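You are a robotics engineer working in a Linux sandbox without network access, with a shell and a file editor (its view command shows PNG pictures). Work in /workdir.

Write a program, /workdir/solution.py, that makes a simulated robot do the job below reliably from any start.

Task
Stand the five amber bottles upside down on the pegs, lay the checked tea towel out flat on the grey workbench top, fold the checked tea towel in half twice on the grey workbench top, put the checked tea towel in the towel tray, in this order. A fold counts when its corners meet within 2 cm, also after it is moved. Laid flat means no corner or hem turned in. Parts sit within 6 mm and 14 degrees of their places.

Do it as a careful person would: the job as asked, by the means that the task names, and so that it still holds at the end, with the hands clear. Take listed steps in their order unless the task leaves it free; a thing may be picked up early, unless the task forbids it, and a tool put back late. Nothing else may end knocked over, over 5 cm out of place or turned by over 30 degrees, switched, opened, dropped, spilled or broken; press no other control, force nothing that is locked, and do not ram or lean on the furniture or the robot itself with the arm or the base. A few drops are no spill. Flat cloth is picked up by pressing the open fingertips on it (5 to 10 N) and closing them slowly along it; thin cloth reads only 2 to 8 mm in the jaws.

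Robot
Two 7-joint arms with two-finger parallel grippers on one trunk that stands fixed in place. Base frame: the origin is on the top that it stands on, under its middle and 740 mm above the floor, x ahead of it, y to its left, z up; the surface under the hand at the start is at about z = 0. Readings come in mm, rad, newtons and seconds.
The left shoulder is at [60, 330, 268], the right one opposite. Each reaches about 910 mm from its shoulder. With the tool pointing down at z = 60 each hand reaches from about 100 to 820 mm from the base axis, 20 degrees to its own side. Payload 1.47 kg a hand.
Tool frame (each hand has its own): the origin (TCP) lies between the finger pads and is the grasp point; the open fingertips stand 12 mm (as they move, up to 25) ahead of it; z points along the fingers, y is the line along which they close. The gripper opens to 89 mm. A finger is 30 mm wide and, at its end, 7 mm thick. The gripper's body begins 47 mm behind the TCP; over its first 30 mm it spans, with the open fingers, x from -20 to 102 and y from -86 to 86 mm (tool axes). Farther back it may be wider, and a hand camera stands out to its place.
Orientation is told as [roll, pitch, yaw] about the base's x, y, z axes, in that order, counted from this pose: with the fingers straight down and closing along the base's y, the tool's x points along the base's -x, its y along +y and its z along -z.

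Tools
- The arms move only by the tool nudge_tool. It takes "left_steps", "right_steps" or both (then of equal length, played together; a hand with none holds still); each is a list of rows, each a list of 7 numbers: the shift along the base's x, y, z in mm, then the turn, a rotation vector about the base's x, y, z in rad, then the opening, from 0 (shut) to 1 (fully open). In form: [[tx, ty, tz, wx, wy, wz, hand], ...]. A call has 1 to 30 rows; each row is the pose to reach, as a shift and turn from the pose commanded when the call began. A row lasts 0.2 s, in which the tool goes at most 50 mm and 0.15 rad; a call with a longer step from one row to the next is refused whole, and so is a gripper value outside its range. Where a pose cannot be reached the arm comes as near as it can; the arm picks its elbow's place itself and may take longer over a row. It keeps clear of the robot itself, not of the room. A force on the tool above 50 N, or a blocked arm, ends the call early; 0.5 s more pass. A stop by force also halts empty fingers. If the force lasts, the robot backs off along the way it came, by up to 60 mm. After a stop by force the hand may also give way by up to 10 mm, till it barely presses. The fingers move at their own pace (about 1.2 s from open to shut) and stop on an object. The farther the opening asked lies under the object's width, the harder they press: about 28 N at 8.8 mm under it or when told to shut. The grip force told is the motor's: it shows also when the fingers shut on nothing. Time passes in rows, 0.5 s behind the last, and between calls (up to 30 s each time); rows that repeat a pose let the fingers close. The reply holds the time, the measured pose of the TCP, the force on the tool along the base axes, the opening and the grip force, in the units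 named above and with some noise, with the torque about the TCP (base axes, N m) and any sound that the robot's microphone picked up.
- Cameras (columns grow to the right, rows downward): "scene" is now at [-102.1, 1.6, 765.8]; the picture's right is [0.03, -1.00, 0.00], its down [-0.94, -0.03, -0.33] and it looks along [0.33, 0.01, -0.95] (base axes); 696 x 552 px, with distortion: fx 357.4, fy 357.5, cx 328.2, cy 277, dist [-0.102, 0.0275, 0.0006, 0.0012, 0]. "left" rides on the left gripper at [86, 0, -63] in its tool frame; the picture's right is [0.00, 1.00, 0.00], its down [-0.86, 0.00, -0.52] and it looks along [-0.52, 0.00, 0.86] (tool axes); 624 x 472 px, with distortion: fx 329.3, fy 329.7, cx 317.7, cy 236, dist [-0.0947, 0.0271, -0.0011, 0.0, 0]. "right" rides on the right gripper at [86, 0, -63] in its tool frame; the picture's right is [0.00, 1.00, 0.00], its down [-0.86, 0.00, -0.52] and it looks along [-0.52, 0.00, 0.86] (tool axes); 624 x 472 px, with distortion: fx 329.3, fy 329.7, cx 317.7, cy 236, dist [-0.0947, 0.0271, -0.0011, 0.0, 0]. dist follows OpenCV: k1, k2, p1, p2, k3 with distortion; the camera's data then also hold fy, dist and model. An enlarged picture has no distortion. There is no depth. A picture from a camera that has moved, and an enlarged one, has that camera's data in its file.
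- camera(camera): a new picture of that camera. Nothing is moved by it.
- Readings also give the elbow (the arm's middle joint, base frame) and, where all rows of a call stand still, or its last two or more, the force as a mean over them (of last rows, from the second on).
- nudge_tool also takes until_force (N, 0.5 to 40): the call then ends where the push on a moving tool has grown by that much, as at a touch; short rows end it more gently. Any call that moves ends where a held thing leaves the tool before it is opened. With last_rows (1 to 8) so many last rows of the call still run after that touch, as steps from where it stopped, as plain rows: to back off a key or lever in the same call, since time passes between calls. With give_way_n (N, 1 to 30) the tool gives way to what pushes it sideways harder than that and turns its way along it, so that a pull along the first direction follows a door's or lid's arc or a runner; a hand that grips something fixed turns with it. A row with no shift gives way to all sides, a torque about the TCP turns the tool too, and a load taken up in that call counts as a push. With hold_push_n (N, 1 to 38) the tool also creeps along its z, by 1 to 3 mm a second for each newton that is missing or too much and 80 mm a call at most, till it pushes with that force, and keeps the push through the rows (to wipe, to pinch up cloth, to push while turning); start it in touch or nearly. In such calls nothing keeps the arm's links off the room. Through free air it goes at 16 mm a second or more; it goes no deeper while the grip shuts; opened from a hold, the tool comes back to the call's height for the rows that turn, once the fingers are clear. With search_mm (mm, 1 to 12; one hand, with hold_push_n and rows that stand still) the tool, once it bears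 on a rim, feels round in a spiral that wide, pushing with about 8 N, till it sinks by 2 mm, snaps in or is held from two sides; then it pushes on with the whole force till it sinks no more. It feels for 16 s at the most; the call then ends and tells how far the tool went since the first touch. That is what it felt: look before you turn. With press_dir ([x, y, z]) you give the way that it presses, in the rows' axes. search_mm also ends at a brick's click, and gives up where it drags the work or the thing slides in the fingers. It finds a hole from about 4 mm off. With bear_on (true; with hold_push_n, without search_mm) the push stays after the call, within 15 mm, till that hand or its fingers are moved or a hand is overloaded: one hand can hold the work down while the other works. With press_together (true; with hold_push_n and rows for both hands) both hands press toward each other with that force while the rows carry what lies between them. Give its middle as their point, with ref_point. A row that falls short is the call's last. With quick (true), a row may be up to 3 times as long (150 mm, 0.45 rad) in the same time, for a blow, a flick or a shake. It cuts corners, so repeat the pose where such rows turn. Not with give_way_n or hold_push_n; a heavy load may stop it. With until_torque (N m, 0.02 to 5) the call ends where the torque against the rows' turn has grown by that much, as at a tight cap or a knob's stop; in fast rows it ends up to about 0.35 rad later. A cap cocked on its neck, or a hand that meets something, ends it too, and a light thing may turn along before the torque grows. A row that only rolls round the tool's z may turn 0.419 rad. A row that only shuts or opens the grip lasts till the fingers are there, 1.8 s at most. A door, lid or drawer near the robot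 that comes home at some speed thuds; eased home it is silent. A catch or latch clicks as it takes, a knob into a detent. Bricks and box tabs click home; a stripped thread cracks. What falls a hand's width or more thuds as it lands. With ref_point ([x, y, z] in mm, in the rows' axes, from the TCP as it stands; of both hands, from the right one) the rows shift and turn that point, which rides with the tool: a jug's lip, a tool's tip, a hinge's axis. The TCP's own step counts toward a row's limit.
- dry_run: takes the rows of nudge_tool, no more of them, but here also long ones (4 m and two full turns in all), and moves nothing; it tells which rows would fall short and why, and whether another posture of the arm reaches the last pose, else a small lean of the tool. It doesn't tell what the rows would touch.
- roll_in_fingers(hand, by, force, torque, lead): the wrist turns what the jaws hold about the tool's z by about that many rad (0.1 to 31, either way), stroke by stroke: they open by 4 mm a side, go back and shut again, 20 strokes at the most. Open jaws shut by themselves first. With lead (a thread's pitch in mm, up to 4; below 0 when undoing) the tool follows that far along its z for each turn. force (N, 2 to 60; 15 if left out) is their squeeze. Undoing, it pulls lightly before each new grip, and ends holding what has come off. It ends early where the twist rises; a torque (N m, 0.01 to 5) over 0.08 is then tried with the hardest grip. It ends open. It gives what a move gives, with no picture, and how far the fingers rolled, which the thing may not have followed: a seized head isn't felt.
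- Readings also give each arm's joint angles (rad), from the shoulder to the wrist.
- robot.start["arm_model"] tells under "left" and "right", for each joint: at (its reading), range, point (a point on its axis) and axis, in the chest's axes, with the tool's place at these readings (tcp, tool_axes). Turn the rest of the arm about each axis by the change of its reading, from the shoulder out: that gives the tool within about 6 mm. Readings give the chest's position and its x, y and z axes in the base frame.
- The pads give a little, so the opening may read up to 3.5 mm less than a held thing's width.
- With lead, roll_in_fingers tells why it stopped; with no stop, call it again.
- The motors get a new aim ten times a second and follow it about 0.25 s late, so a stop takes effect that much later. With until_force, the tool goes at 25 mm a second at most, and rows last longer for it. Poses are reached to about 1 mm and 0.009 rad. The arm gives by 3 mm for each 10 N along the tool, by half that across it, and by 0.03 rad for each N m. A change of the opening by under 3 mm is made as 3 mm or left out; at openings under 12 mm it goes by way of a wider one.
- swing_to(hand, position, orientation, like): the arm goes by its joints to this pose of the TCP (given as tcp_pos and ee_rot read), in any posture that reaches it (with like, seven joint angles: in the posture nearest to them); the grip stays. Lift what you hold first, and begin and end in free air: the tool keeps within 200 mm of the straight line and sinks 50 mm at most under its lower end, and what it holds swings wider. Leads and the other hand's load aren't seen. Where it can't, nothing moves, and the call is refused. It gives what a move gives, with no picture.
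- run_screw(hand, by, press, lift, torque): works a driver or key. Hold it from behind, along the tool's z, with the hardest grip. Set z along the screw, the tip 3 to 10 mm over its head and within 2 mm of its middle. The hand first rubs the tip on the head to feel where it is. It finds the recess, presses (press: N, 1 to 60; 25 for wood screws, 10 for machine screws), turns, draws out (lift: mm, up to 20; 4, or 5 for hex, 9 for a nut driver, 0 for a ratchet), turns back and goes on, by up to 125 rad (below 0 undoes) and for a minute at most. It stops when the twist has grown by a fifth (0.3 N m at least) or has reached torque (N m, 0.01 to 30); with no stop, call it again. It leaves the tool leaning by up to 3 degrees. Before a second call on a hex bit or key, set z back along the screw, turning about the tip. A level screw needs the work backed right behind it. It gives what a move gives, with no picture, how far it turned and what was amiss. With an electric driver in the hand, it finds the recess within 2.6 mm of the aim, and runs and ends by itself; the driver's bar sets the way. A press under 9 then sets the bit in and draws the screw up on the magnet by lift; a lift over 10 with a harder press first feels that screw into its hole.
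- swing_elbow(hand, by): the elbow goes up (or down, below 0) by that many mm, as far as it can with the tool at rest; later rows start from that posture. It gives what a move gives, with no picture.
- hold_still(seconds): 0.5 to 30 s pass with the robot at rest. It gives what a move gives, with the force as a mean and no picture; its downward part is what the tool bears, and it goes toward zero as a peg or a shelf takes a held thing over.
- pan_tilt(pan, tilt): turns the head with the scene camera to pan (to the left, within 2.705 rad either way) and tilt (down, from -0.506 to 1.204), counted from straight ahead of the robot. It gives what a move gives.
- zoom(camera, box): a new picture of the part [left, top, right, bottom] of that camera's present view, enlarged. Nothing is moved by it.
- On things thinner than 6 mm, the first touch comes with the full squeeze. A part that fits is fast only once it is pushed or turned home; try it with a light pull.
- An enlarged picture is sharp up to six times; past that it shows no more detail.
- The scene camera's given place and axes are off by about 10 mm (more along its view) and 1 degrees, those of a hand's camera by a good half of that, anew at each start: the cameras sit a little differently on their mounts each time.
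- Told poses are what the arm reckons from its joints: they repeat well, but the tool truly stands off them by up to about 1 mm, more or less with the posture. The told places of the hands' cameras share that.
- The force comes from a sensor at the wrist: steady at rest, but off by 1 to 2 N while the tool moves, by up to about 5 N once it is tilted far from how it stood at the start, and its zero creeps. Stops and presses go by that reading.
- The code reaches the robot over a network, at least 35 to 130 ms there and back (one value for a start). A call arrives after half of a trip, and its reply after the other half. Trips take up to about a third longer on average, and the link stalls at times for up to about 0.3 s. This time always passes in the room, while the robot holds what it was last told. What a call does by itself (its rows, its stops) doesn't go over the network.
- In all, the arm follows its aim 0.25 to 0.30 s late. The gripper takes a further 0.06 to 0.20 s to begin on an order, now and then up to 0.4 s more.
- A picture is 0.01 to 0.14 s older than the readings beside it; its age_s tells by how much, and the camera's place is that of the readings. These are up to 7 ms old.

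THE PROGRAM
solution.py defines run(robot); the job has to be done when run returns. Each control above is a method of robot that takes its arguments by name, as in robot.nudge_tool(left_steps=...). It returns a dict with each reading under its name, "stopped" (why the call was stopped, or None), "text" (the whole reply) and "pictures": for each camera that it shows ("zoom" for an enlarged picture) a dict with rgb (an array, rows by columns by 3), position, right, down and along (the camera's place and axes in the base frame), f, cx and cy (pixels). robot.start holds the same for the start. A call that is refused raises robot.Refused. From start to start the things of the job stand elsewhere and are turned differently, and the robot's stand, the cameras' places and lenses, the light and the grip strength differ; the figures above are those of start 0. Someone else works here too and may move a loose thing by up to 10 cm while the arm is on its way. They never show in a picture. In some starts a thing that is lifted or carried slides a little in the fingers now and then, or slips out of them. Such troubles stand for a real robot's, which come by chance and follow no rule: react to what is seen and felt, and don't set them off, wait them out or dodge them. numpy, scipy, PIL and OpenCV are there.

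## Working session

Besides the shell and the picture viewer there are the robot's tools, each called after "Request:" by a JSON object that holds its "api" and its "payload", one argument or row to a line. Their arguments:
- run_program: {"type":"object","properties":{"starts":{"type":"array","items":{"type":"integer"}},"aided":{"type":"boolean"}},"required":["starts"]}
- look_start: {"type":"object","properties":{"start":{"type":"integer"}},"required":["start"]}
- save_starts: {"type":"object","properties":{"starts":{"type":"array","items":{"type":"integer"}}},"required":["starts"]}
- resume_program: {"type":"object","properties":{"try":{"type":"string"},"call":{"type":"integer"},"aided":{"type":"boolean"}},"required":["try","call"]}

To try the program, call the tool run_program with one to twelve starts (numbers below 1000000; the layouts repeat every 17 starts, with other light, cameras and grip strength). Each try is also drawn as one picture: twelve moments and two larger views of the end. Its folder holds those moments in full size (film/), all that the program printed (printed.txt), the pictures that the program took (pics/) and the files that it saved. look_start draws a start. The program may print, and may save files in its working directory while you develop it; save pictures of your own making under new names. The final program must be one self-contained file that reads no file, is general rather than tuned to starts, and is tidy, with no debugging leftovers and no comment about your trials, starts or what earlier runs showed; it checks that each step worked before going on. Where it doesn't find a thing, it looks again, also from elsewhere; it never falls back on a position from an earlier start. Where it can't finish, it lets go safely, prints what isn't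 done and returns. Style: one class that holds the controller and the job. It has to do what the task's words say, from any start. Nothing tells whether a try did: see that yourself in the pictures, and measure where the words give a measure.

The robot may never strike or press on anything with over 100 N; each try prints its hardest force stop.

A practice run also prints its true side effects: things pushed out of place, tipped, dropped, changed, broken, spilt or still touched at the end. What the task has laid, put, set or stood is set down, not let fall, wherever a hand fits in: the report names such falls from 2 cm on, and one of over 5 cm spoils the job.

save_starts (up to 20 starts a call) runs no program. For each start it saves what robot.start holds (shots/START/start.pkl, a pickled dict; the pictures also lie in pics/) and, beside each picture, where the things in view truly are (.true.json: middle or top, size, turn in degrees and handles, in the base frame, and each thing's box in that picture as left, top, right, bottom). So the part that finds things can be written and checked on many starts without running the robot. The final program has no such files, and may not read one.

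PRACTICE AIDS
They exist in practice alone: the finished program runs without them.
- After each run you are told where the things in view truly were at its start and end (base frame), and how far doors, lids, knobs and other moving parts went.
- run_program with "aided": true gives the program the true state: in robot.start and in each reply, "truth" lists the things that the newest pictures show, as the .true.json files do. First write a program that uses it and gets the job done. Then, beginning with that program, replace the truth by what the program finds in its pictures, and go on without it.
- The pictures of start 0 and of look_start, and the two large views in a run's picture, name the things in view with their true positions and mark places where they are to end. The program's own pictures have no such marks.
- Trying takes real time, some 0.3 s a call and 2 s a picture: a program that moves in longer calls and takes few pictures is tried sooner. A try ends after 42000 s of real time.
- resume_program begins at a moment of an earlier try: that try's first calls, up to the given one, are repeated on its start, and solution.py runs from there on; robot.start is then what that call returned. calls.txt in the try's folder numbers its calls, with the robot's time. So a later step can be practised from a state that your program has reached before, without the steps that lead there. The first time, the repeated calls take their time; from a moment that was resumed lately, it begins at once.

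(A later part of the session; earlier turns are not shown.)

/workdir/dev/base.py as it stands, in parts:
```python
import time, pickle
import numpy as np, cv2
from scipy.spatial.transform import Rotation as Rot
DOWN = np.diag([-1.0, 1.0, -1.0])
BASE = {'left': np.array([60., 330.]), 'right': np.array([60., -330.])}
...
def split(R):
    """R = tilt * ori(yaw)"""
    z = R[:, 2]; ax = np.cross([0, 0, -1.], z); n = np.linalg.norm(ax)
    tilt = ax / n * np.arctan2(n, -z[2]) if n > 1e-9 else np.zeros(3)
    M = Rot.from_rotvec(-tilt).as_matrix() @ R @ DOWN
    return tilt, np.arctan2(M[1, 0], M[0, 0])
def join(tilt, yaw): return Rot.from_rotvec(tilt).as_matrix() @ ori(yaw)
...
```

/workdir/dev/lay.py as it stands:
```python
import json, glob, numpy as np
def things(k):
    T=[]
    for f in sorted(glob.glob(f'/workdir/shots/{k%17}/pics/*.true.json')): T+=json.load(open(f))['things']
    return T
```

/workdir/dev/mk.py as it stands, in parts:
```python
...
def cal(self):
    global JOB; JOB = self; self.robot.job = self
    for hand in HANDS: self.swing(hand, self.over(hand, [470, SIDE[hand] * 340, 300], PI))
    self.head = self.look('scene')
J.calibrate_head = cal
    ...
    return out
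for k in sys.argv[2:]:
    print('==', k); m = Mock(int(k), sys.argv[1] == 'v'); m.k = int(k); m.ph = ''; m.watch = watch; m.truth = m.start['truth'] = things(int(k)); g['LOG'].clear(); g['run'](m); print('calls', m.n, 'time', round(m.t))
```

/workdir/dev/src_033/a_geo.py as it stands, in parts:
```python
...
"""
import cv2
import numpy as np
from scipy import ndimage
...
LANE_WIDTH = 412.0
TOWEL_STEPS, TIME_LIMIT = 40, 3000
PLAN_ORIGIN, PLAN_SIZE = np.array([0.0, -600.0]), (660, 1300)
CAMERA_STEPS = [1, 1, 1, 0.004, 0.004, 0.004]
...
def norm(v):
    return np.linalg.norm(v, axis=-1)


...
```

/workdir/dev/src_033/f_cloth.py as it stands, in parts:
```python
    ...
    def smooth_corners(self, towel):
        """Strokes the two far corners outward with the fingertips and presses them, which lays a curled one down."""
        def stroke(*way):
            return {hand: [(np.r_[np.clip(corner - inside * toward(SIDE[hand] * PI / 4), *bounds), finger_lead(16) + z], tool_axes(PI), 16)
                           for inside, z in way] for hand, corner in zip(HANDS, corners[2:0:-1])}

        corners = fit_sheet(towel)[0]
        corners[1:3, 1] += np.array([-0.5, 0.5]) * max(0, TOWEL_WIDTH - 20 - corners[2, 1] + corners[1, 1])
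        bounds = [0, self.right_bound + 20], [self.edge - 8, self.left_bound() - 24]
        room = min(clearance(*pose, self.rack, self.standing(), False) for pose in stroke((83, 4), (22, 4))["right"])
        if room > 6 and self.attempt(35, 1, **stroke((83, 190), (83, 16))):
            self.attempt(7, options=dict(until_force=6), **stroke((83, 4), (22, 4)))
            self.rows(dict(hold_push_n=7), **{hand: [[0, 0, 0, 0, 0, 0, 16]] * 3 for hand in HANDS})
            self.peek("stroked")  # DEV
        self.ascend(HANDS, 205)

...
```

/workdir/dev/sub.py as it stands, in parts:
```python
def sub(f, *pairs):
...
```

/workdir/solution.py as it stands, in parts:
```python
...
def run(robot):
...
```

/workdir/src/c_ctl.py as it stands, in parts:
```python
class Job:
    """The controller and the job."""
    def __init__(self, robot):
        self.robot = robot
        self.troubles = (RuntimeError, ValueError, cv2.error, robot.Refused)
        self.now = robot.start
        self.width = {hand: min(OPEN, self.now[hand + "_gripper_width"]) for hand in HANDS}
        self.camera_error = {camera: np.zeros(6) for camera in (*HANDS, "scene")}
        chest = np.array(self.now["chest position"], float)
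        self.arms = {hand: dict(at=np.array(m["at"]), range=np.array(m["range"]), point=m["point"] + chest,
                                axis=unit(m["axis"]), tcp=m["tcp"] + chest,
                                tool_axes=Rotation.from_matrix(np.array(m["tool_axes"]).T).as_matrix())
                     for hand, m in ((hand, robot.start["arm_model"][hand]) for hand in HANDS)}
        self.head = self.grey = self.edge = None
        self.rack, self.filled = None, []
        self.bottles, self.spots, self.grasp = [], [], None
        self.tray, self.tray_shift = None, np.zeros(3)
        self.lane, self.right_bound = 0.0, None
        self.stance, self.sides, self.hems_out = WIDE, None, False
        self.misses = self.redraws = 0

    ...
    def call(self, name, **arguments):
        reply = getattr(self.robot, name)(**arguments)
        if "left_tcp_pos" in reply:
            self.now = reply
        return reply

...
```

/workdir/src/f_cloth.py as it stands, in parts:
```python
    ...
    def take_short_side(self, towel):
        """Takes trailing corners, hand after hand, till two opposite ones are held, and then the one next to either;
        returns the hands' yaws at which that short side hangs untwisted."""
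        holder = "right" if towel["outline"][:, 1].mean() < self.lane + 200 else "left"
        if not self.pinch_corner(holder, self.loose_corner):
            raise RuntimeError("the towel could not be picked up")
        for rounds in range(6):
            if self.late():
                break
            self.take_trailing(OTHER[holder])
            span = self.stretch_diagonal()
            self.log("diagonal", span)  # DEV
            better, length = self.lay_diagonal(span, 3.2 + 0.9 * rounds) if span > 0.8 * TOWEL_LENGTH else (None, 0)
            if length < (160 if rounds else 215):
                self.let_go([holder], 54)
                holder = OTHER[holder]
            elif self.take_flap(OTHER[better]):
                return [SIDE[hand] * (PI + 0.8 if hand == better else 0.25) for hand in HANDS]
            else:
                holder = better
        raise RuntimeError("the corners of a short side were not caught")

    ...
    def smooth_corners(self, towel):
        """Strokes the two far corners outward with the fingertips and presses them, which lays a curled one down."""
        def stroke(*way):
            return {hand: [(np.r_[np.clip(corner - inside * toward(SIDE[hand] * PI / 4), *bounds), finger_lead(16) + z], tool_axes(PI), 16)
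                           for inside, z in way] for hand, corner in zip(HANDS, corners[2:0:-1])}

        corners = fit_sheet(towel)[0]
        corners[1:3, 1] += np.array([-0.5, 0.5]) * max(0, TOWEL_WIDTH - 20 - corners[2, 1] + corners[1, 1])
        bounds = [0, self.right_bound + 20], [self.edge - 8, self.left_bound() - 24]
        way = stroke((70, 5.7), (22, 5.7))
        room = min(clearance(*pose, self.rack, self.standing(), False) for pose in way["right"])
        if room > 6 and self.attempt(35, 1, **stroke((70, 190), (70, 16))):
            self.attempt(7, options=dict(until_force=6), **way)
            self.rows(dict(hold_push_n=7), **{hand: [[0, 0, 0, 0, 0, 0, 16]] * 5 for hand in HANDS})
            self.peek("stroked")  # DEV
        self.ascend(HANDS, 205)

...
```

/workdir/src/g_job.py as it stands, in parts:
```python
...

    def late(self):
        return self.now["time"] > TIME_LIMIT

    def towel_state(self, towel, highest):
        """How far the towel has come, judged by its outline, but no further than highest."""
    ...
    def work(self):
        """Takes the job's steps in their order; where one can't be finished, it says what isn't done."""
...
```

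```bash
cd /workdir; cat src/d_bottles.py
```

```text
    # ------------------------------------------------------------ finding the rack and the bottles

    def free_pegs(self):
        return [peg for peg in range(5) if peg not in self.filled]

    def standing(self):
        return [bottle_on_peg(self.rack, peg) for peg in self.filled]

    def hidden(self, eye, points):
        """Which of the points lie behind a standing bottle."""
        sight = eye + np.linspace(0.3, 1, 40)[:, None, None] * (points - eye)
        gaps = [segment_distance(sight, foot + 10 * axis, foot + 60 * axis).min(0) for foot, axis in self.standing()]
        return np.min(gaps + [np.full(len(points), np.inf)], 0) < BOTTLE_RADIUS + 3

    def peg_errors(self, view, rack, pegs, outline=True):
        """How far (mm) the pegs' outlines or middle lines lie off the green in a view, as a function of the rack's
        pose and the camera's error; only the points count that the given pose puts in sight."""
        distance = signed_distance(peg_mask(view["rgb"]))
        depths = 0.0 if outline else np.repeat([0.5, 2, 3, 3, 3, 3], len(pegs))

        def points(rack):
            tips, frame = rack_frame(rack)
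            if outline:
                return np.vstack([peg_outline(view["place"], tips[peg], frame[:, 2]) for peg in pegs])
            return np.vstack([tips[pegs] - s * frame[:, 2] for s in (1, 4, 20, 36, 52, PEG_LENGTH)])
        seen = in_picture(view, project(view, points(rack)), 6) & ~self.hidden(view["place"], points(rack))
        scale = (points(rack) - view["place"]) @ view["axes"][:, 2] / view["focus"][0]
        return lambda rack, error=np.zeros(6): (sample(distance, project(corrected(view, error), points(rack))) * scale + depths)[seen]

    def fit_rack(self, views, start):
        rack = start
        for outline, widths in ((False, (8, 3)), (True, (1.5, 0.6))):
            errors = [self.peg_errors(view, rack, self.free_pegs(), outline) for view in views]
            rack = robust_fit(lambda r: np.concatenate([e(r) for e in errors] + [(r - start) / [30, 30, 10, 0.05, 0.1, 0.1]]),
                              rack, RACK_STEPS, widths)
        return rack

    def shift_rack(self, view, peg):
        """The rack's pose as a close view of this peg and the free ones beside it shows it, or None."""
        rack, pegs = self.rack, [other for other in self.free_pegs() if abs(other - peg) <= 1]
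        doubt = np.array([4.0, 4.0, 0.8])
        for outline, widths in ((False, (3,)), (True, (1.0, 0.4))):
            errors = self.peg_errors(view, rack, pegs, outline)
            rack = np.r_[robust_fit(lambda tip: np.r_[errors(np.r_[tip, rack[3:]]), (tip - self.rack[:3]) @ view["axes"] / doubt],
                                    rack[:3], [0.5] * 3, widths), rack[3:]]
        self.log("close", rack - self.rack, self.peg_match(view, rack, [peg]))  # DEV
        return rack if self.peg_match(view, rack, [peg]) > 0.55 and norm(rack - self.rack) < 7 else None

    def peg_match(self, view, rack, pegs):
        """The share of these pegs' outline that the view confirms."""
        errors = self.peg_errors(view, rack, pegs)(rack)
        return np.sum(np.abs(errors) < 1.6) / max(6, len(errors))

    def search_rack(self, views, centre):
        """The rack pose near a place that best explains the free pegs and the bottles on the others."""
        yaws = np.arange(0, PI, 0.06) if self.rack is None else self.rack[3] + np.arange(-0.7, 0.71, 0.05)
        height = 90.0 if self.rack is None else self.rack[2]
        grid = np.stack(np.meshgrid(*[c + np.arange(-96, 97, 6.0) for c in centre[:2]], yaws), -1).reshape(-1, 3)
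        cost = np.zeros(len(grid))
        for view in views:
            distances = [signed_distance(mask(view["rgb"])) for mask in (peg_mask, dark_mask)]
            for peg in range(5):
                xy = grid[:, :2] + (peg - 2) * PEG_PITCH * toward(grid[:, 2]).T
                for below in (8, 45):
                    pixels = project(view, np.c_[xy, np.full(len(grid), height - below)])
                    distance = np.clip(sample(distances[peg in self.filled], pixels), 0, 25)
                    cost += np.where(in_picture(view, pixels), distance, 12)
        x, y, yaw = grid[cost.argmin()]
        return np.array([x, y, height, yaw, 0.0, 0.0])

    def seen_pegs(self, view):
        """Rough places of the peg-like green spots in a view."""
        places = []
        for pixels in blobs(peg_mask(view["rgb"]), 8):
            place = on_plane(view, pixels.mean(0), 65)
            if 25 < len(pixels) * (norm(place - view["place"]) / view["focus"][0]) ** 2 < 700 and 120 < place[0] < 650:
                places.append(place)
        return np.array(places).reshape(-1, 3)

    def locate_rack(self, views, centre):
        """The rack's pose near a place; of a bare rack, the one along its row that leaves no peg unexplained."""
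        def support(rack):
            return sum(np.where(np.abs(self.peg_errors(view, rack, self.free_pegs())(rack)) < 6, 1, -1).sum() for view in views)

        start = self.search_rack(views, centre)
        shifts = (0,) if self.filled else (0, -PEG_PITCH, PEG_PITCH)
        return max([self.fit_rack(views, start + np.r_[shift * toward(start[3]), np.zeros(4)]) for shift in shifts], key=support)

    def first_rack(self, hand, views, centre):
        """Finds the bare rack together with the error of the hand's camera; returns the views corrected, or None."""
        views = self.calibrate(hand, views)
        rack, pegs = self.locate_rack(views, centre), self.free_pegs()
        fingers, errors = self.finger_errors(views), [self.peg_errors(view, rack, pegs) for view in views]
        both = robust_fit(lambda x: np.concatenate([fingers(x[:6])] + [1.3 * e(x[6:], x[:6]) for e in errors]),
                          np.r_[np.zeros(6), rack], CAMERA_STEPS + RACK_STEPS, (2, 0.8))
        views, rack = [corrected(view, both[:6]) for view in views], both[6:]
        self.log("cal", self.camera_error[hand] + both[:6], rack, [max(self.peg_match(view, rack, [peg]) for view in views) for peg in pegs])  # DEV
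        if not all(any(self.peg_match(view, rack, [peg]) > 0.7 for view in views) for peg in pegs):
            return None
        self.camera_error[hand] += both[:6]
        self.rack = rack
        return views

    def survey_rack(self, hand, centre):
        """Looks at the rack from three sides and finds its pose; returns the views, or None where it isn't there."""
        azimuth = heading(centre[:2] - BASE[hand])
        place = np.r_[centre[:2] + 15 * toward(azimuth), 255]
        self.swing(hand, self.over(hand, place, azimuth + PI - 1.2))
        views = [self.look_from(hand, place, azimuth + PI + twist) for twist in (-1.2, 0, 1.2)]
        if self.rack is None:
            return self.first_rack(hand, views, centre)
        if not self.free_pegs():
            return views
        for moved in (False, True):
            rack = self.locate_rack(views, centre) if moved else self.fit_rack(views, self.rack)
            match = np.median([self.peg_match(view, rack, self.free_pegs()) for view in views])
            self.log("rack", moved, rack, match)  # DEV
            if match > 0.55 and abs(rack[2] - self.rack[2]) < 8 and abs(norm(rack[4:]) - norm(self.rack[4:])) < 0.1:
                self.rack = rack
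                return views
        return None

    def find_rack(self, hand):
        """Looks where the rack was, then where the head sees pegs, then over the arm's half of the bench."""
        views = None if self.rack is None else self.survey_rack(hand, (self.rack[:3] + rack_frame(self.rack)[0][self.free_pegs() or [2]].mean(0)) / 2)
        for y in (None, 0, 130, -130):
            if not views:
                spots = self.seen_pegs(self.look("scene") if y is None else self.look_from(hand, [400, BASE[hand][1] + y, 330], PI))
                views = len(spots) and self.survey_rack(hand, np.median(spots, 0))
        if not views:
            raise RuntimeError("the pegs were not found")
        self.filled = [peg for peg in self.filled if sum(self.bare(view, peg) for view in views) < 2]
        self.log("filled", self.filled)  # DEV

    def fit_bottle(self, view, pixels):
        """The foot and axis of a lying bottle that fills these pixels, or None."""
        points = on_plane(view, pixels, 27)
        spread = points - points.mean(0)
        axis = np.linalg.svd(spread, full_matrices=False)[2][0]
        axis *= np.sign(np.sum((spread @ axis) ** 3))
        if not (75 < np.ptp(spread @ axis) < 135 and np.ptp(spread @ np.cross(UP, axis)) < 62):
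            return None
        mask = np.zeros(view["rgb"].shape[:2], bool)
        mask[tuple(pixels.astype(int).T[::-1])] = True
        distance = signed_distance(mask)
        level = BOTTLE_RADIUS + BOARD_HEIGHT * (wood_mask(view["rgb"], usual_grey(view["rgb"]))[(distance > 3) & (distance < 14)].mean() > 0.15)

        def errors(x):
            outline = bottle_outline(view["place"], np.r_[x[:2], level], np.r_[toward(x[2]), 0])
            return np.r_[sample(distance, project(view, outline)) - x[3], x[3]]
        x = robust_fit(errors, np.r_[(points.mean(0) - 39 * axis)[:2], heading(axis), 0], [1, 1, 0.01, 0.3])
        self.log("bottle", x, level, np.percentile(np.abs(errors(x)), 70))  # DEV
        if np.percentile(np.abs(errors(x)), 70) > 2.0 or abs(x[3]) > 3:
            return None
        return np.r_[x[:2], level], np.r_[toward(x[2]), 0]

    def seen_bottles(self, view):
        mask = morph(bottle_mask(view["rgb"]), cv2.MORPH_OPEN, 2)
        fits = [self.fit_bottle(view, pixels) for pixels in blobs(mask, 700) if in_picture(view, pixels, 2).all()
                and all(norm(np.cross(foot + 35 * axis - view["place"], rays(view, pixels.mean(0)))) > 28 for foot, axis in self.standing())]
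        return [fit for fit in fits if fit]

    def note_bottles(self, seen):
        self.bottles = [old for old in self.bottles
                        if all(norm(old[0] + 46 * old[1] - foot - 46 * axis) > 30 for foot, axis in seen)] + seen

    def find_bottles(self, hand):
        """Looks over the places where the head sees amber, then round the rack, till all lying bottles are known."""
        scene = self.look("scene")
        amber = np.argwhere(morph(bottle_mask(scene["rgb"]), cv2.MORPH_OPEN, 3))[:, ::-1]
        spots = on_plane(scene, amber, 27) if len(amber) else np.zeros((0, 3))
        near = norm(spots - self.rack[:3]) < 340
        for foot, _ in self.standing():
            near &= norm(np.cross(foot - 30 * UP - scene["place"], unit(spots - scene["place"]))) > 50
        centre = np.median(spots[near], 0)[:2] if near.sum() > 40 else self.rack[:2] + [160, 0]
        self.bottles = []
        for shift in ((0, 0), (60, -90), (60, 90), (-90, 120), (-90, -120), (130, 0)):
            self.note_bottles(self.seen_bottles(self.look_from(hand, [*(centre + shift), 250], PI)))
            if len(self.bottles) >= len(self.free_pegs()):
                break
        self.spots += self.bottles
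        if not self.bottles:
            raise RuntimeError("no lying bottle was found")

    # ------------------------------------------------------------ standing the bottles on the pegs

    def plan_bottle(self, hand, bottle, peg, others):
        """The room, grasp tilt and way of approach that leave most room for this bottle and peg."""
        tips, frame = rack_frame(self.rack)
        stood = [(foot, axis) for foot, axis in others if axis[2] < -0.5]
        choices = []
        for tilt in np.radians([14, 18, 22, 26, 31, 36]):
            place, axes = grasp_pose(*bottle, tilt)
            room = min(clearance(place, axes, ASTRIDE, self.rack, stood, False) + 5, 16,
                       *[self.reach_margin(hand, place + up * UP, axes) + 12 for up in (0, 75)])
            strain = 6 * abs(tilt - 0.5) + 20 * max(0.0, 0.15 - self.posture(hand, place, axes)[0][5])
            held = (axes.T @ (bottle[0] - place), axes.T @ bottle[1])
            inward = heading(BASE[hand] - tips[peg, :2])
            for swerve in np.radians(np.arange(-90, 91, 12)):
                pose = peg_pose(held, tips[peg], frame[:, 2], inward + swerve)
                least = min(room, clearance(*pose, ASTRIDE, self.rack, others))
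                choices.append((least - 3 * abs(swerve) - strain, least, tilt, inward + swerve, pose))
        for _, least, tilt, approach, pose in sorted(choices, key=lambda choice: -choice[0])[:40]:
            if self.reach_margin(hand, *pose) > -10:
                return least, tilt, approach
        return -99.0, 0.4, PI

    def plan_order(self, hand):
        """Pairs of bottle and peg, each taken from the end of its row that leaves most room."""
        row = sorted(self.bottles, key=lambda bottle: bottle[0][1])
        orders = []
        for bottles in (row, row[::-1]):
            for pegs in (self.free_pegs(), self.free_pegs()[::-1]):
                stood, rooms = self.standing(), []
                for i, (bottle, peg) in enumerate(zip(bottles, pegs)):
                    rooms.append(self.plan_bottle(hand, bottle, peg, bottles[i + 1:] + stood)[0])
                    stood.append(bottle_on_peg(self.rack, peg))
                orders.append((min(rooms) + 0.3 * np.mean(rooms), list(zip(bottles, pegs))))
                self.log("order", pegs, np.round(rooms))  # DEV
        return max(orders, key=lambda order: order[0])[1]

    def straddle(self, hand, bottle, others, place, axes):
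        """Lowers the fingers astride a lying bottle; their thin ends first ease it away from a close neighbour."""
        across = np.cross(UP, bottle[1])
        beside = [(foot - bottle[0]) @ across for foot, _ in others if norm(foot - bottle[0]) < 75]
        shift = np.clip(sum(-np.sign(b) * max(0.0, 54 - abs(b)) for b in beside), -6, 6)
        above, goal = place + np.clip(shift, -1.8, 1.8) * across, place + shift * across
        self.go(**{hand: [(above + 45 * UP, axes, ASTRIDE)]})
        self.raise_elbow(hand)
        for _ in range(2):
            if self.attempt(5, options=dict(until_force=7), **{hand: [(p, axes, None) for p in (above + 8 * UP, goal + 8 * UP, goal)]}):
                return True
            self.go(**{hand: [self.raised(hand, 1)]})
            if self.place(hand)[2] < goal[2] + 5 + BOTTLE_RADIUS + BOARD_HEIGHT - bottle[0][2]:
                return True
            above, goal = place, place + 0.5 * shift * across
            self.go(rest=2, **{hand: [(above + 14 * UP, axes, ASTRIDE - 3.5)]})
        return False

    def holds_bottle(self, hand):
        return self.width[hand] == 0 and 28 < self.gap(hand) < 40

    def take_bottle(self, hand, bottle, others, place, axes):
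        """Grips a lying bottle and notes where; tells whether that worked."""
        if self.straddle(hand, bottle, others, place, axes):
            self.grip(hand, 0)
            self.grasp = self.pose(hand)
            if self.holds_bottle(hand):
                self.raise_elbow(hand)
                return True
            self.grip(hand, ASTRIDE)
        return False

    def make_room(self, hand, bottle, peg, others):
        """Carries a bottle whose foot is hard to get at to the best free place of those where bottles have lain."""
        def by_waist(lying, along, tilt):
            place, axes = grasp_pose(lying[0] + along * lying[1], lying[1], tilt)
            return place + 20 * max(0.0, -np.sin(tilt)) * UP, axes

        def room_for(place, axes):
            return min(clearance(place, axes, ASTRIDE, self.rack, self.standing(), False), 12,
                       *[self.reach_margin(hand, place + up * UP, axes) + 12 for up in (0, 75)])

        spots = [(self.plan_bottle(hand, spot, peg, others)[0], spot) for spot in self.spots[:10]
                 if all(norm(spot[0] + 46 * spot[1] - foot - 46 * axis) > (45 if spot[1] @ axis > 0.97 else 100) for foot, axis in others)]
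        room, spot = max(spots, key=lambda pair: pair[0], default=(-99, bottle))
        grasps = [(min(room_for(*by_waist(lying, along, tilt)) for lying in (bottle, spot)), along, tilt)
                  for tilt in (0.05, -0.15, 0.3, -0.3, -0.45) for along in (20, 30, 10)]
        least, *grasp = max(grasps, key=lambda choice: choice[0])
        self.log("make room", room, least, grasp)  # DEV
        if min(room, least) < -4:
            raise RuntimeError("a bottle lies where the hand has no room")
        place, axes = by_waist(bottle, *grasp)
        self.swing(hand, self.over(hand, [*place[:2], 240], heading(bottle[1]) + PI))
        if self.take_bottle(hand, bottle, others, place, axes):
            self.grasp = by_waist(spot, *grasp)
            self.lay_down(hand)

    def pick_bottle(self, hand, bottle, peg):
        """Returns how the bottle lies in the hand and the way to its peg, or None where it wasn't picked up."""
        def nearest(bottles):
            return min(bottles, key=lambda other: norm(other[0] - bottle[0]))

        def others():
            return [other for other in self.bottles if other is not bottle] + self.standing()

        bottle = nearest(self.bottles)
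        room, tilt, approach = self.plan_bottle(hand, bottle, peg, others())
        if room >= -4:
            place, axes = grasp_pose(*bottle, tilt)
            self.swing(hand, self.over(hand, [*place[:2], 240], heading(bottle[1]) + PI))
            seen = self.attempt(rest=1, **{hand: [(place + 75 * UP, axes, 50)]}) and self.seen_bottles(self.look(hand))
            if not seen or norm(nearest(seen)[0] - bottle[0]) > 25:
                return None
            self.note_bottles(seen)
            bottle = nearest(seen)
            room, tilt, approach = self.plan_bottle(hand, bottle, peg, others())
        self.log("plan", peg, room, np.degrees([tilt, approach]))  # DEV
        if room < -4:
            self.rise(hand)
            self.make_room(hand, bottle, peg, others())
        if room < -4 or not self.take_bottle(hand, bottle, others(), *grasp_pose(*bottle, tilt)):
            return None
        place, axes = self.grasp
        self.bottles = [other for other in self.bottles if other is not bottle]
        return (axes.T @ (bottle[0] - place) * [1, 0, 1], unit(axes.T @ bottle[1] * [1, 0, 1])), approach

    def fit_held(self, view, held):
        """How the bottle lies in the hand; it may have slid or turned since it was grasped."""
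        distance = signed_distance(bottle_mask(view["rgb"]))

        def lie(x):
            """Moved along and across its axis in the jaws, turned about their middle, and a little askew."""
            axis = turn([0, x[2], 0]) @ held[1]
            foot = held[0] + 18 * (held[1] - axis) + x[0] * held[1] + x[1] * np.cross([0, 1, 0], held[1])
            return foot * [1, 0, 1] + [0, x[3], 0], unit(axis * [1, 0, 1] + [0, x[4] * axis[0], 0])

        def errors(x):
            foot, axis = lie(x)
            points = bottle_outline(view["place"], view["tcp"] + view["mount"] @ foot, view["mount"] @ axis, True)
            return sample(distance, project(view, points)) - 0.35

        def refined(guess):
            return robust_fit(lambda x: np.r_[errors(x), x / [4, 2.5, 0.03, 0.6, 0.015]], guess, [1, 1, 0.01, 1, 0.01], (3, 1))

        def cost(x):
            return np.minimum(np.abs(errors(x)), 12).mean() + 0.05 * norm(np.array(x[:3]) * [1, 1, 60])

        guesses = [(a, b, c, 0.3, 0) for a in range(-9, 19, 3) for b in range(-8, 9, 4) for c in np.arange(-0.4, 0.41, 0.05)]
        x = min(refined(np.zeros(5)), refined(min(guesses, key=cost)), key=cost)
        self.log("held", x, np.mean(np.abs(errors(x)) < 2.5))  # DEV
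        if np.mean(np.abs(errors(x)) < 2.5) < 0.6:
            return held
        x[1] -= np.clip(0.6 * x[1], -1.5, 1.5)  # the bottle's distance from the camera is the least certain
        return lie(x)

    def over_peg(self, held, peg, approach, height, beyond=0.0):
        """The pose that holds the bottle's mouth so high over the peg's tip, and so far beyond it."""
        tips, frame = rack_frame(self.rack)
        place, axes = peg_pose(held, tips[peg], frame[:, 2], approach)
        return place + (PEG_LENGTH + height) * frame[:, 2] + beyond * np.r_[toward(approach), 0], axes, None

    def thread_bottle(self, hand, grasped, peg, approach):
        """Lowers the held bottle over the peg, feeling for it where the rim touches; tells whether it is seated."""
        def lower(height, step, force):
            return self.attempt(step, options=dict(until_force=force), **{hand: [self.over_peg(held, peg, approach, height, beyond)]})

        if not self.attempt(rest=1, **{hand: [self.over_peg(grasped, peg, approach, 75)]}):
            return False
        held = self.fit_held(self.look(hand), grasped)
        for beyond in (0, 3.5, -3.5, 7, -7):
            if not self.attempt(5, 1, dict(until_force=6), **{hand: [self.over_peg(held, peg, approach, 10)]}):
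                return False
            view = self.look(hand)
            rack = self.shift_rack(view, peg)
            if rack is None or not self.holds_bottle(hand):
                return False
            self.rack, held = rack, self.fit_held(view, grasped)
            lower(5, 10, 6)
            if lower(-16, 2.5, 4):
                if lower(7 - PEG_LENGTH, 5, 9):
                    lower(0.5 - PEG_LENGTH, 1.5, 4)
                if norm(self.place(hand) - self.over_peg(held, peg, approach, -PEG_LENGTH)[0]) < 17:
                    return True
            if not self.attempt(15, **{hand: [self.over_peg(held, peg, approach, 10, beyond)]}):
                break
        return False

    def bare(self, view, peg):
        """Whether the view shows this peg without a bottle on it."""
        tips, frame = rack_frame(self.rack)
        pixels = project(view, tips[peg] - np.outer(np.arange(3, 45, 5), frame[:, 2]))
        return np.mean(sample(signed_distance(peg_mask(view["rgb"])), pixels) < 4) > 0.5

    def rise(self, hand):
        """Straight up, and then upright, to a height over the standing bottles."""
        first = self.raised(hand, np.clip(240 - self.place(hand)[2], 0, 75))
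        yaw = yaw_and_lean(self.pose(hand)[1])[0]
        risen = self.attempt(25, **{hand: [first, self.over(hand, [*first[0][:2], 250], yaw)]})
        if self.contorted(hand) and self.place(hand)[2] > 200:
            return self.attempt_swing(hand, self.over(hand, [*first[0][:2], 300], yaw))
        return risen

    def lay_down(self, hand):
        """Lays a bottle that the hand still holds down at the noted grasp, or else wherever it first touches."""
        if self.holds_bottle(hand):
            place, axes = self.grasp
            for _ in range(3):
                self.rise(hand)
                above = self.over(hand, [*place[:2], 280], yaw_and_lean(axes)[0])
                self.attempt_swing(hand, above)
                if self.attempt(30, **{hand: [above, (place + 45 * UP, axes, None)]}):
                    break
            self.attempt(4, options=dict(until_force=5), **{hand: [self.raised(hand, place[2] - self.place(hand)[2])]})
            self.grip(hand, ASTRIDE)
        self.rise(hand)

    def stand_bottle(self, hand, bottle, peg):
        """One bottle from where it lies onto its peg; tells whether that worked."""
        picked = self.pick_bottle(hand, bottle, peg)
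        if not (self.rise(hand) and picked and self.holds_bottle(hand)):
            return False
        if self.thread_bottle(hand, picked[0], peg, picked[1]):
            self.grip(hand, ASTRIDE)
            self.filled.append(peg)
        up = rack_frame(self.rack)[1][:, 2]
        self.attempt(20, **{hand: [(self.place(hand) + np.clip(240 - self.place(hand)[2], 0, 120) * up, None, None)]})
        if self.holds_bottle(hand):
            self.lay_down(hand)
        self.grip(hand, OPEN)
        self.find_rack(hand)
        return peg in self.filled

    def stand_bottles(self):
        spots = self.seen_pegs(self.view("scene", self.robot.start["pictures"]["scene"]))
        hand = "left" if len(spots) and np.median(spots[:, 1]) > 0 else "right"
        self.swing(OTHER[hand], self.over(OTHER[hand], [440, BASE[OTHER[hand]][1], 320], PI))
        self.swing(hand, self.over(hand, [480, BASE[hand][1] + 60 * SIDE[hand], 300], PI))
        self.find_rack(hand)
        for _ in range(8):
            try:
                self.find_bottles(hand)
                for bottle, peg in self.plan_order(hand):
                    if not self.stand_bottle(hand, bottle, peg):
                        break
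            except self.troubles as trouble:
                print("trying again, as", trouble)
                self.log("TROUBLE", str(trouble)[:150])  # DEV
            if not self.free_pegs():
                return
            self.lay_down(hand)
            self.grip(hand, OPEN)
        raise RuntimeError("%d bottles are not on their pegs" % len(self.free_pegs()))
```

```bash
cd /workdir; python3 - <<'E'
exec(open('dev/sub.py').read())
sub('f_cloth.py','''        way = stroke((70, 5.7), (22, 5.7))''','''        way = stroke((83, 5.7), (22, 5.7))''','''stroke((70, 190), (70, 16))''','''stroke((83, 190), (83, 16))''',
'''            if self.late():
                break
''','')
sub('a_geo.py','''import cv2
''','''import time

import cv2
''','''TOWEL_STEPS, TIME_LIMIT = 40, 3000
''','''TOWEL_STEPS = 40
TIME_LIMIT = 39000  # seconds by the clock, after which the robot lets go and tidies up
''')
sub('c_ctl.py','''        self.troubles = (RuntimeError, ValueError, cv2.error, robot.Refused)
''','''        self.troubles = (RuntimeError, ValueError, IndexError, cv2.error, robot.Refused)
        self.deadline = time.time() + TIME_LIMIT
''','''        reply = getattr(self.robot, name)(**arguments)
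''','''        if time.time() > self.deadline:
            raise TimeoutError("the time has run out")
        reply = getattr(self.robot, name)(**arguments)
''')
sub('g_job.py','''    def late(self):
        return self.now["time"] > TIME_LIMIT

''','','''            if self.late():
                break
''','','''        except self.troubles as trouble:
            print("stopped, as", trouble)
            self.log("STOPPED", str(trouble)[:150])  # DEV
''','''        except (*self.troubles, TimeoutError) as trouble:
            print("stopped, as", trouble)
            self.log("STOPPED", str(trouble)[:150])  # DEV
        self.deadline = np.inf
''')
E
cat > final.sh <<'E'
#!/bin/bash
# final.sh [seconds] : clean build -> solution.py
cd /workdir; { cat src/[a-h]_*.py | grep -v '# DEV$'; printf '\n\ndef run(robot):\n    Job(robot).work()\n'; } > solution.py
[ -n "$1" ] && sed -i "s/^TIME_LIMIT = [0-9]*/TIME_LIMIT = $1/" solution.py
python3 -m py_compile solution.py
E
chmod +x final.sh; ./final.sh; wc solution.py; grep -n "self\.log\|self\.peek\|self\.note(\|DEV\|late()\|open(" solution.py; python3 -m pyflakes solution.py 2>&1 | head
python3 - <<'E'
import ast,re,collections
s=open('/workdir/solution.py').read(); t=ast.parse(s)
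names=collections.Counter(re.findall(r'[A-Za-z_][A-Za-z_0-9]*',s))
for n in ast.walk(t):
    if isinstance(n,ast.FunctionDef) and names[n.name]<2: print('unused def',n.name)
for n in t.body:
    if isinstance(n,ast.Assign):
        for x in ast.walk(n.targets[0]):
            if isinstance(x,ast.Name) and names[x.id]<2: print('unused const',x.id)
attrs=collections.Counter(re.findall(r'self\.([a-z_]+)',s)); defs={n.name for n in ast.walk(t) if isinstance(n,ast.FunctionDef)}
stored={n.attr for n in ast.walk(t) if isinstance(n,ast.Attribute) and isinstance(n.ctx,ast.Store)}
print('undefined attrs',[a for a in attrs if a not in defs and a not in stored]); print('once',[a for a in stored if attrs[a]<2])
for f in ast.walk(t):
    if isinstance(f,ast.FunctionDef):
        st={n.id for n in ast.walk(f) if isinstance(n,ast.Name) and isinstance(n.ctx,ast.Store)}|{a.arg for a in f.args.args}
        ld={n.id for n in ast.walk(f) if isinstance(n,ast.Name) and isinstance(n.ctx,ast.Load)}
        u=[x for x in st-ld if x not in('_','self')]
        if u: print(f.name,'unused locals',u)
print('longest',max(map(len,s.split('\n'))), sum(len(l)>140 for l in s.split('\n')))
E
grep -n "#" solution.py | grep -v -- "-----"
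```

```text
 1815 12124 99551 solution.py
python3.13: No module named pyflakes
unused def __init__
undefined attrs []
once []
loose_corner unused locals ['tried']
longest 161 17
33:TIME_LIMIT = 39000  # seconds by the clock, after which the robot lets go and tidies up
1110:        x[1] -= np.clip(0.6 * x[1], -1.5, 1.5)  # the bottle's distance from the camera is the least certain
```

```bash
cd /workdir; sed -e "s/^for k in sys.argv\[2:\]:/def sb(self):\n    t = get(self, 'rack'); self.rack = np.array([*t['centre'][:2], 94, np.radians(t['yaw']), 0, 0]); self.filled = list(range(5))\nJ.stand_bottles = sb; g['LOG'] = []\n_c = J.call\ndef c(self, name, **kw):\n    if self.robot.n == int(os.environ.get('STOP', -1)) and self.deadline < np.inf: self.deadline = 0\n    return _c(self, name, **kw)\nJ.call = c\nfor k in sys.argv[2:]:/" -e "s/^    self.head = self.look('scene')/    self.head = self.look('scene'); return True/" dev/mk.py > dev/mkf.py
(python3 dev/mkf.py q 0 6 > /tmp/m1 2>&1; for s in 33 66; do STOP=$s python3 dev/mkf.py q 0; done >> /tmp/m1 2>&1) & (for s in 92 112 150; do STOP=$s python3 dev/mkf.py q 0; done > /tmp/m2 2>&1); wait; cat /tmp/m1 /tmp/m2 | cut -c1-180
```

```text
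== 0
   move tray [328. 337.  16.] [328. 392.   0.]
   move tray [328. 392.   0.] [328. 337.  16.]
done
calls 161 time 373
== 6
   move tray [311. 337.   9.] [311. 469.   0.]
70 spread_again c {'BASE left': 7} l[103, 247, 93] r[101, -22, 91]
71 spread_again c {'BASE left': 7} l[103, 247, 180] r[101, -22, 180]
   move tray [311. 469.   0.] [311. 364.   0.]
   move tray [311. 364.   0.] [311. 337.   9.]
done
calls 169 time 394
== 0
   move tray [328. 337.  16.] [328. 392.   0.]
stopped, as the time has run out
   move tray [328. 392.   0.] [328. 337.  16.]
not done: spreading, folding and stowing the towel
calls 49 time 101
== 0
   move tray [328. 337.  16.] [328. 392.   0.]
stopped, as the time has run out
   move tray [328. 392.   0.] [328. 337.  16.]
not done: spreading, folding and stowing the towel
calls 82 time 181
== 0
   move tray [328. 337.  16.] [328. 392.   0.]
stopped, as the time has run out
   move tray [328. 392.   0.] [328. 337.  16.]
not done: spreading, folding and stowing the towel
calls 108 time 249
== 0
   move tray [328. 337.  16.] [328. 392.   0.]
stopped, as the time has run out
   move tray [328. 392.   0.] [328. 337.  16.]
not done: spreading, folding and stowing the towel
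calls 124 time 289
== 0
   move tray [328. 337.  16.] [328. 392.   0.]
   move tray [328. 392.   0.] [328. 337.  16.]
stopped, as the time has run out
not done: spreading, folding and stowing the towel
calls 154 time 358
```

```bash
cd /workdir; ls runs/032_start114; tail -n +1 runs/033_start110/log.txt | grep "^   \(P \|STATE\|T \)" | tail -32 | cut -c1-150
```

```text
calls.txt
film
film.png
log.txt
pics
printed.txt
solution.py
tags.pkl
   P drawn [[508, 121, 1], [106, 98, 50], [104, -216, 48], [516, -186, 5]] [93, 76, 34] 1.9 [91, -192, 33] 1.9
   T [[508, 121, 1], [49, 95, 1], [64, -219, 2], [516, -186, 5]] 1.0 spread 559.2
   P stroked [[536, 150, 1], [79, 112, 1], [101, -202, 2], [552, -158, 5]] [492, 106, 2] 16.0 [507, -180, 2] 16.0
   T [[535, 150, 1], [78, 112, 1], [101, -202, 2], [552, -158, 3]] 1.0 spread 558.8
   STATE 2
   T [[551, 106, -11], [99, 111, 1], [95, -203, 2], [546, -198, 6]] 0.99 spread 551.0
   P above [[551, 106, -11], [99, 111, 1], [95, -203, 2], [546, -198, 6]] [534, 80, 45] 80.0 [534, -182, 45] 80.3
   P gripped [[539, 107, 50], [102, 107, 1], [102, -208, 3], [536, -196, 45]] [527, 84, 27] 1.9 [527, -186, 28] 1.9
   T [[559, 106, 258], [264, 106, 1], [263, -206, 2], [558, -195, 252]] 0.66 spread 500.5
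   P over [[273, 104, 42], [264, 107, 1], [261, -206, 2], [279, -193, 34]] [278, 81, 16] 1.9 [279, -186, 13] 1.9
   T [[249, 104, 14], [264, 108, 1], [261, -206, 1], [250, -202, 8]] 0.52 spread 314.0
   STATE 3
   P turned [[523, 60, 14], [528, 46, 1], [211, 42, 1], [217, 54, 8]] [495, -58, -8] 80.6 [242, -58, -7] 81.3
   T [[523, 60, 14], [528, 46, 1], [212, 44, 1], [217, 56, 7]] 0.52 spread 316.0
   STATE 4
   T [[548, 58, 13], [550, 42, -5], [236, 49, 1], [241, 61, 8]] 0.51 spread 314.1
   P above [[548, 58, 13], [550, 42, -5], [236, 49, 1], [241, 61, 8]] [536, 31, 47] 80.3 [537, -136, 49] 80.0
   P gripped [[537, 60, 48], [538, 41, 47], [240, 39, 1], [245, 50, 8]] [529, 34, 32] 3.2 [530, -141, 35] 2.9
   T [[557, 59, 163], [557, 39, 164], [341, 46, 1], [347, 57, 8]] 0.36 spread 270.7
   P over [[357, 58, 34], [357, 39, 36], [341, 46, 1], [345, 55, 9]] [361, 32, 18] 3.2 [361, -141, 21] 2.9
   T [[338, 59, 4], [340, 39, 17], [341, 46, 1], [345, 58, 5]] 0.26 spread 23.9
   STATE 5
   P turned [[464, -178, 4], [462, -157, 17], [461, -166, 1], [457, -178, 5]] [390, -59, -6] 80.3 [470, -346, 295] 21.8
   T [[464, -177, 4], [462, -157, 17], [461, -165, 1], [457, -177, 5]] 0.26 spread 23.9
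   T [[464, -177, 4], [462, -157, 17], [461, -165, 1], [457, -177, 5]] 0.26 spread 23.9
   T [[545, -176, 2], [542, -156, 16], [541, -164, 1], [538, -177, 3]] 0.26 spread 25.0
   P above [[545, -176, 2], [542, -156, 16], [541, -164, 1], [538, -177, 3]] [535, 13, 47] 80.3 [538, -144, 50] 80.3
   P gripped [[535, -176, 45], [535, -156, 46], [531, -165, 34], [530, -176, 35]] [528, 17, 30] 4.5 [530, -149, 33] 3.5
   P hang3 [[209, 184, 204], [210, 204, 205], [211, 195, 193], [209, 183, 192]] [210, 373, 187] 4.5 [209, 211, 191] 3.5
   P down [[411, 182, 41], [412, 202, 42], [412, 193, 30], [410, 181, 29]] [412, 372, 24] 4.5 [411, 209, 28] 3.5
   T [[434, 181, 8], [432, 200, 19], [433, 191, 5], [430, 182, 7]] 0.26 spread 22.0
   STATE 6
```

```bash
cd /workdir; python3 - <<'E'
import re,glob,numpy as np
for f in sorted(glob.glob('runs/03[03]_start*/log.txt')):
    L=open(f).read().split('\n'); T=None; st=None; out=[]
    for l in L:
        if l.startswith('   T '): T=np.array(eval(l[5:l.index(']]')+2]))
        if l.startswith('   P over'): O=np.array(eval(l[10:l.index(']]')+2])); H=re.findall(r'\[(-?\d+), (-?\d+), (-?\d+)\]',l[l.index(']]')+2:])
        if l.startswith('   aim'): aim=l[7:]
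        if l.startswith('   STATE'):
            s=int(l.split()[1])
            if st==2 and s==3:
                top=np.argsort(-O[:,2])[:2]; top=top[np.argsort(-O[top,1])]; bot=[i for i in range(4) if i not in top]; bot=sorted(bot,key=lambda i:-O[i,1])
                out.append('F1 '+' '.join('(%+d,%+d,z%d|%d)'%(*(T[a,:2]-T[b,:2]),T[a,2],T[b,2]) for a,b in zip(top,bot))+' aim '+aim)
            if st==4 and s==5:
                top=np.argsort(-O[:,2])[:2]; bot=[i for i in range(4) if i not in top]
                out.append('F2 (%+d,%+d) spread %.0f'%(*(T[top,:2].mean(0)-T[bot,:2].mean(0)),np.linalg.norm(T[:,None]-T[None],axis=-1).max()))
            st=s
    if out: print(f[5:17],' || '.join(out))
E
diff <(grep -n "trim=" dev/src_030/f_cloth.py) <(grep -n "trim=" src/f_cloth.py)
```

```text
030_start68/ F1 (+6,+2,z2|1) (+6,-1,z4|1) aim [258.0, 259.0] [18.14, 16.55] -7.62 || F2 (+1,+2) spread 12
030_start69/ F1 (+0,+1,z7|1) (-2,-1,z2|1) aim [261.98, 265.0] [14.92, 17.72] -12.88 || F2 (+0,-4) spread 24
030_start70/ F1 (-7,-8,z1|3) (-6,+2,z12|1) aim [264.06, 266.02] [14.86, 16.18] -7.05 || F2 (-4,-2) spread 14
030_start72/ F1 (+4,+5,z7|1) (+5,-3,z1|1) aim [258.94, 257.0] [15.18, 14.13] 9.22 || F2 (+1,-3) spread 16
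030_start73/ F1 (+6,-7,z3|1) (+5,-7,z7|1) aim [259.0, 259.0] [15.51, 15.15] 3.22 || F2 (+1,+0) spread 9
030_start75/ F1 (+2,-2,z5|2) (+4,-2,z6|2) aim [265.0, 264.0] [16.04, 16.68] 9.78 || F2 (+0,+3) spread 9
030_start76/ F1 (+2,+0,z3|1) (+7,-3,z6|7) aim [260.07, 261.02] [15.47, 16.43] -1.26 || F2 (+4,+1) spread 15
030_start77/ F1 (+2,-3,z3|1) (+13,-3,z17|11) aim [257.32, 262.86] [11.07, 12.4] 0.13 || F2 (+6,+6) spread 17
030_start82/ F1 (+11,+2,z3|1) (+8,-1,z2|1) aim [258.39, 257.16] [24.06, 14.61] -0.29 || F2 (+1,+0) spread 15
030_start83/ F1 (+9,+3,z8|1) (+9,-2,z2|1) aim [263.04, 258.29] [31.68, 11.86] 1.65 || F2 (+2,+0) spread 18
033_start110 F1 (-15,-4,z14|1) (-11,+4,z8|1) aim [264.16, 262.89] [14.08, 16.05] 1.58 || F2 (-4,-3) spread 24
033_start114 F1 (-5,-5,z1|1) (+4,-7,z2|1) aim [255.0, 253.0] [15.43, 15.38] -4.19 || F2 (+3,-1) spread 11
033_start53/ F1 (-6,-7,z1|1) (+4,-6,z1|1) aim [260.0, 258.89] [15.57, 21.13] 2.86 || F2 (-5,+0) spread 11
033_start70/ F1 (+38,+1,z3|1) (-6,+12,z2|1) aim [348.82, 262.06] [12.54, 16.03] -21.58 || F2 (+46,-22) spread 76
033_start75/ F1 (+1,-2,z4|1) (+2,-7,z3|1) aim [258.0, 257.16] [14.64, 16.47] 4.51 || F2 (+0,+3) spread 9
033_start77/ F1 (-8,-11,z16|1) (+5,-13,z2|1) aim [267.37, 258.0] [6.58, 17.86] 8.4 || F2 (-5,-10) spread 25
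033_start93/ F1 (-1,-1,z2|1) (+5,-2,z3|1) aim [259.0, 258.02] [15.43, 16.22] -4.37 || F2 (+2,+3) spread 9
0a1,2
> 293:        self.fold_over(self.push_out(towel, WIDE, 15, TOWEL_WIDTH - 52), lift=8, flush=HANDS, trim=(1, -3))
> 329:        self.fold_over(corners, lift=-17, flush=["left"], trim=(5, 0), thickness=1.0 if self.misses else 2.15)
```

```bash
cd /workdir; for r in 030 031 032 033; do echo "-- $r"; grep -n -A22 "def fold_over" dev/src_$r/f_cloth.py | grep -i "shift\|x = \|trim\|way =" | cut -c1-190; grep "fold_over(" dev/src_$r/f_cloth.py | grep -v def | cut -c1-190; done; cat runs/032_start114/printed.txt | head; ls runs/032_start114/film | head -20
```

```text
-- 030
261-        shift = np.mean([SIDE[hand] * (SIDE[hand] * rise).max() - insets[hand] - self.sides[hand] for hand in flush])
262-        self.log("aim", near, depths, shift)  # DEV
263-        self.shift_sides(np.clip(shift, -30, 30))
264-        x = near + np.clip(depths, 8, 24) + 4
265-        way = [(x + 195, 212, 0.05), (x + 120, 138, -0.05), (x + 55, 88, -0.15), (x + 12, 32, -0.25), (x, 16, -0.25)]
        self.fold_over(towel, WIDE, TOWEL_WIDTH - 52, 0, HANDS)
        self.fold_over(towel, NARROW, 162, -3, ["left"])
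-- 031
261-        shift = np.mean([SIDE[hand] * (SIDE[hand] * rise).max() - insets[hand] - self.sides[hand] for hand in flush])
262-        self.log("aim", near, depths, shift)  # DEV
263-        self.shift_sides(np.clip(shift, -30, 30))
264-        x = near + np.clip(depths, 8, 24) + 4
265-        way = [(x + 195, 212, 0.05), (x + 120, 138, -0.05), (x + 55, 88, -0.15), (x + 12, 32, -0.25), (x, 16, -0.25)]
        self.fold_over(towel, WIDE, TOWEL_WIDTH - 52, 0, HANDS)
        self.fold_over(towel, NARROW, 171, 2, ["left"])
-- 032
254:    def fold_over(self, corners, lift, flush, trim, thickness=1.0):
256-        these hands; it lifts that side by half the towel and lift, and trim (x, y) makes up for how the cloth settles."""
265-        shift = np.mean([SIDE[hand] * (SIDE[hand] * rise).max() - insets[hand] - self.sides[hand] for hand in flush])
266-        self.log("aim", near, depths, shift)  # DEV
267-        self.shift_sides(np.clip(shift, -30, 30) + trim[1])
268-        x = near + np.clip(depths, 8, 24) + trim[0]
269-        way = [(x + 195, 212, 0.05), (x + 120, 138, -0.05), (x + 55, 88, -0.15), (x + 12, 32, -0.25), (x, 16, -0.25)]
275-        self.fold_over(self.push_out(towel, WIDE, 16, TOWEL_WIDTH - 52), lift=8, flush=HANDS, trim=(0, -4))
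        self.fold_over(self.push_out(towel, WIDE, 16, TOWEL_WIDTH - 52), lift=8, flush=HANDS, trim=(0, -4))
        self.fold_over(self.push_out(towel, NARROW, 19, 171, 2), lift=-17, flush=["left"], trim=(4, 0), thickness=2.15)
-- 033
271:    def fold_over(self, corners, lift, flush, trim, thickness=1.0):
273-        these hands; it lifts that side by half the towel and lift, and trim (x, y) makes up for how the cloth settles."""
282-        shift = np.mean([SIDE[hand] * (SIDE[hand] * rise).max() - insets[hand] - self.sides[hand] for hand in flush])
283-        self.log("aim", near, depths, shift)  # DEV
284-        self.shift_sides(np.clip(shift, -30, 30) + trim[1])
285-        x = near + np.clip(depths, 8, 24) + trim[0]
286-        way = [(x + 195, 212, 0.05), (x + 120, 138, -0.05), (x + 55, 88, -0.15), (x + 12, 32, -0.25), (x, 16, -0.25)]
292-        self.fold_over(self.push_out(towel, WIDE, 15, TOWEL_WIDTH - 52), lift=8, flush=HANDS, trim=(1, -3))
        self.fold_over(self.push_out(towel, WIDE, 15, TOWEL_WIDTH - 52), lift=8, flush=HANDS, trim=(1, -3))
        self.fold_over(self.push_out(towel, NARROW, 18, 171, 2), lift=-17, flush=["left"], trim=(5, 0), thickness=2.15)
trying again, as stopped in row 23 (right hand): the held thing left the tool; the commanded pose is now the measured one
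done
00_0s.png
01_25s.png
02_65s.png
03_100s.png
04_144s.png
05_201s.png
06_252s.png
07_321s.png
08_451s.png
09_562s.png
10_658s.png
11_770s.png
```

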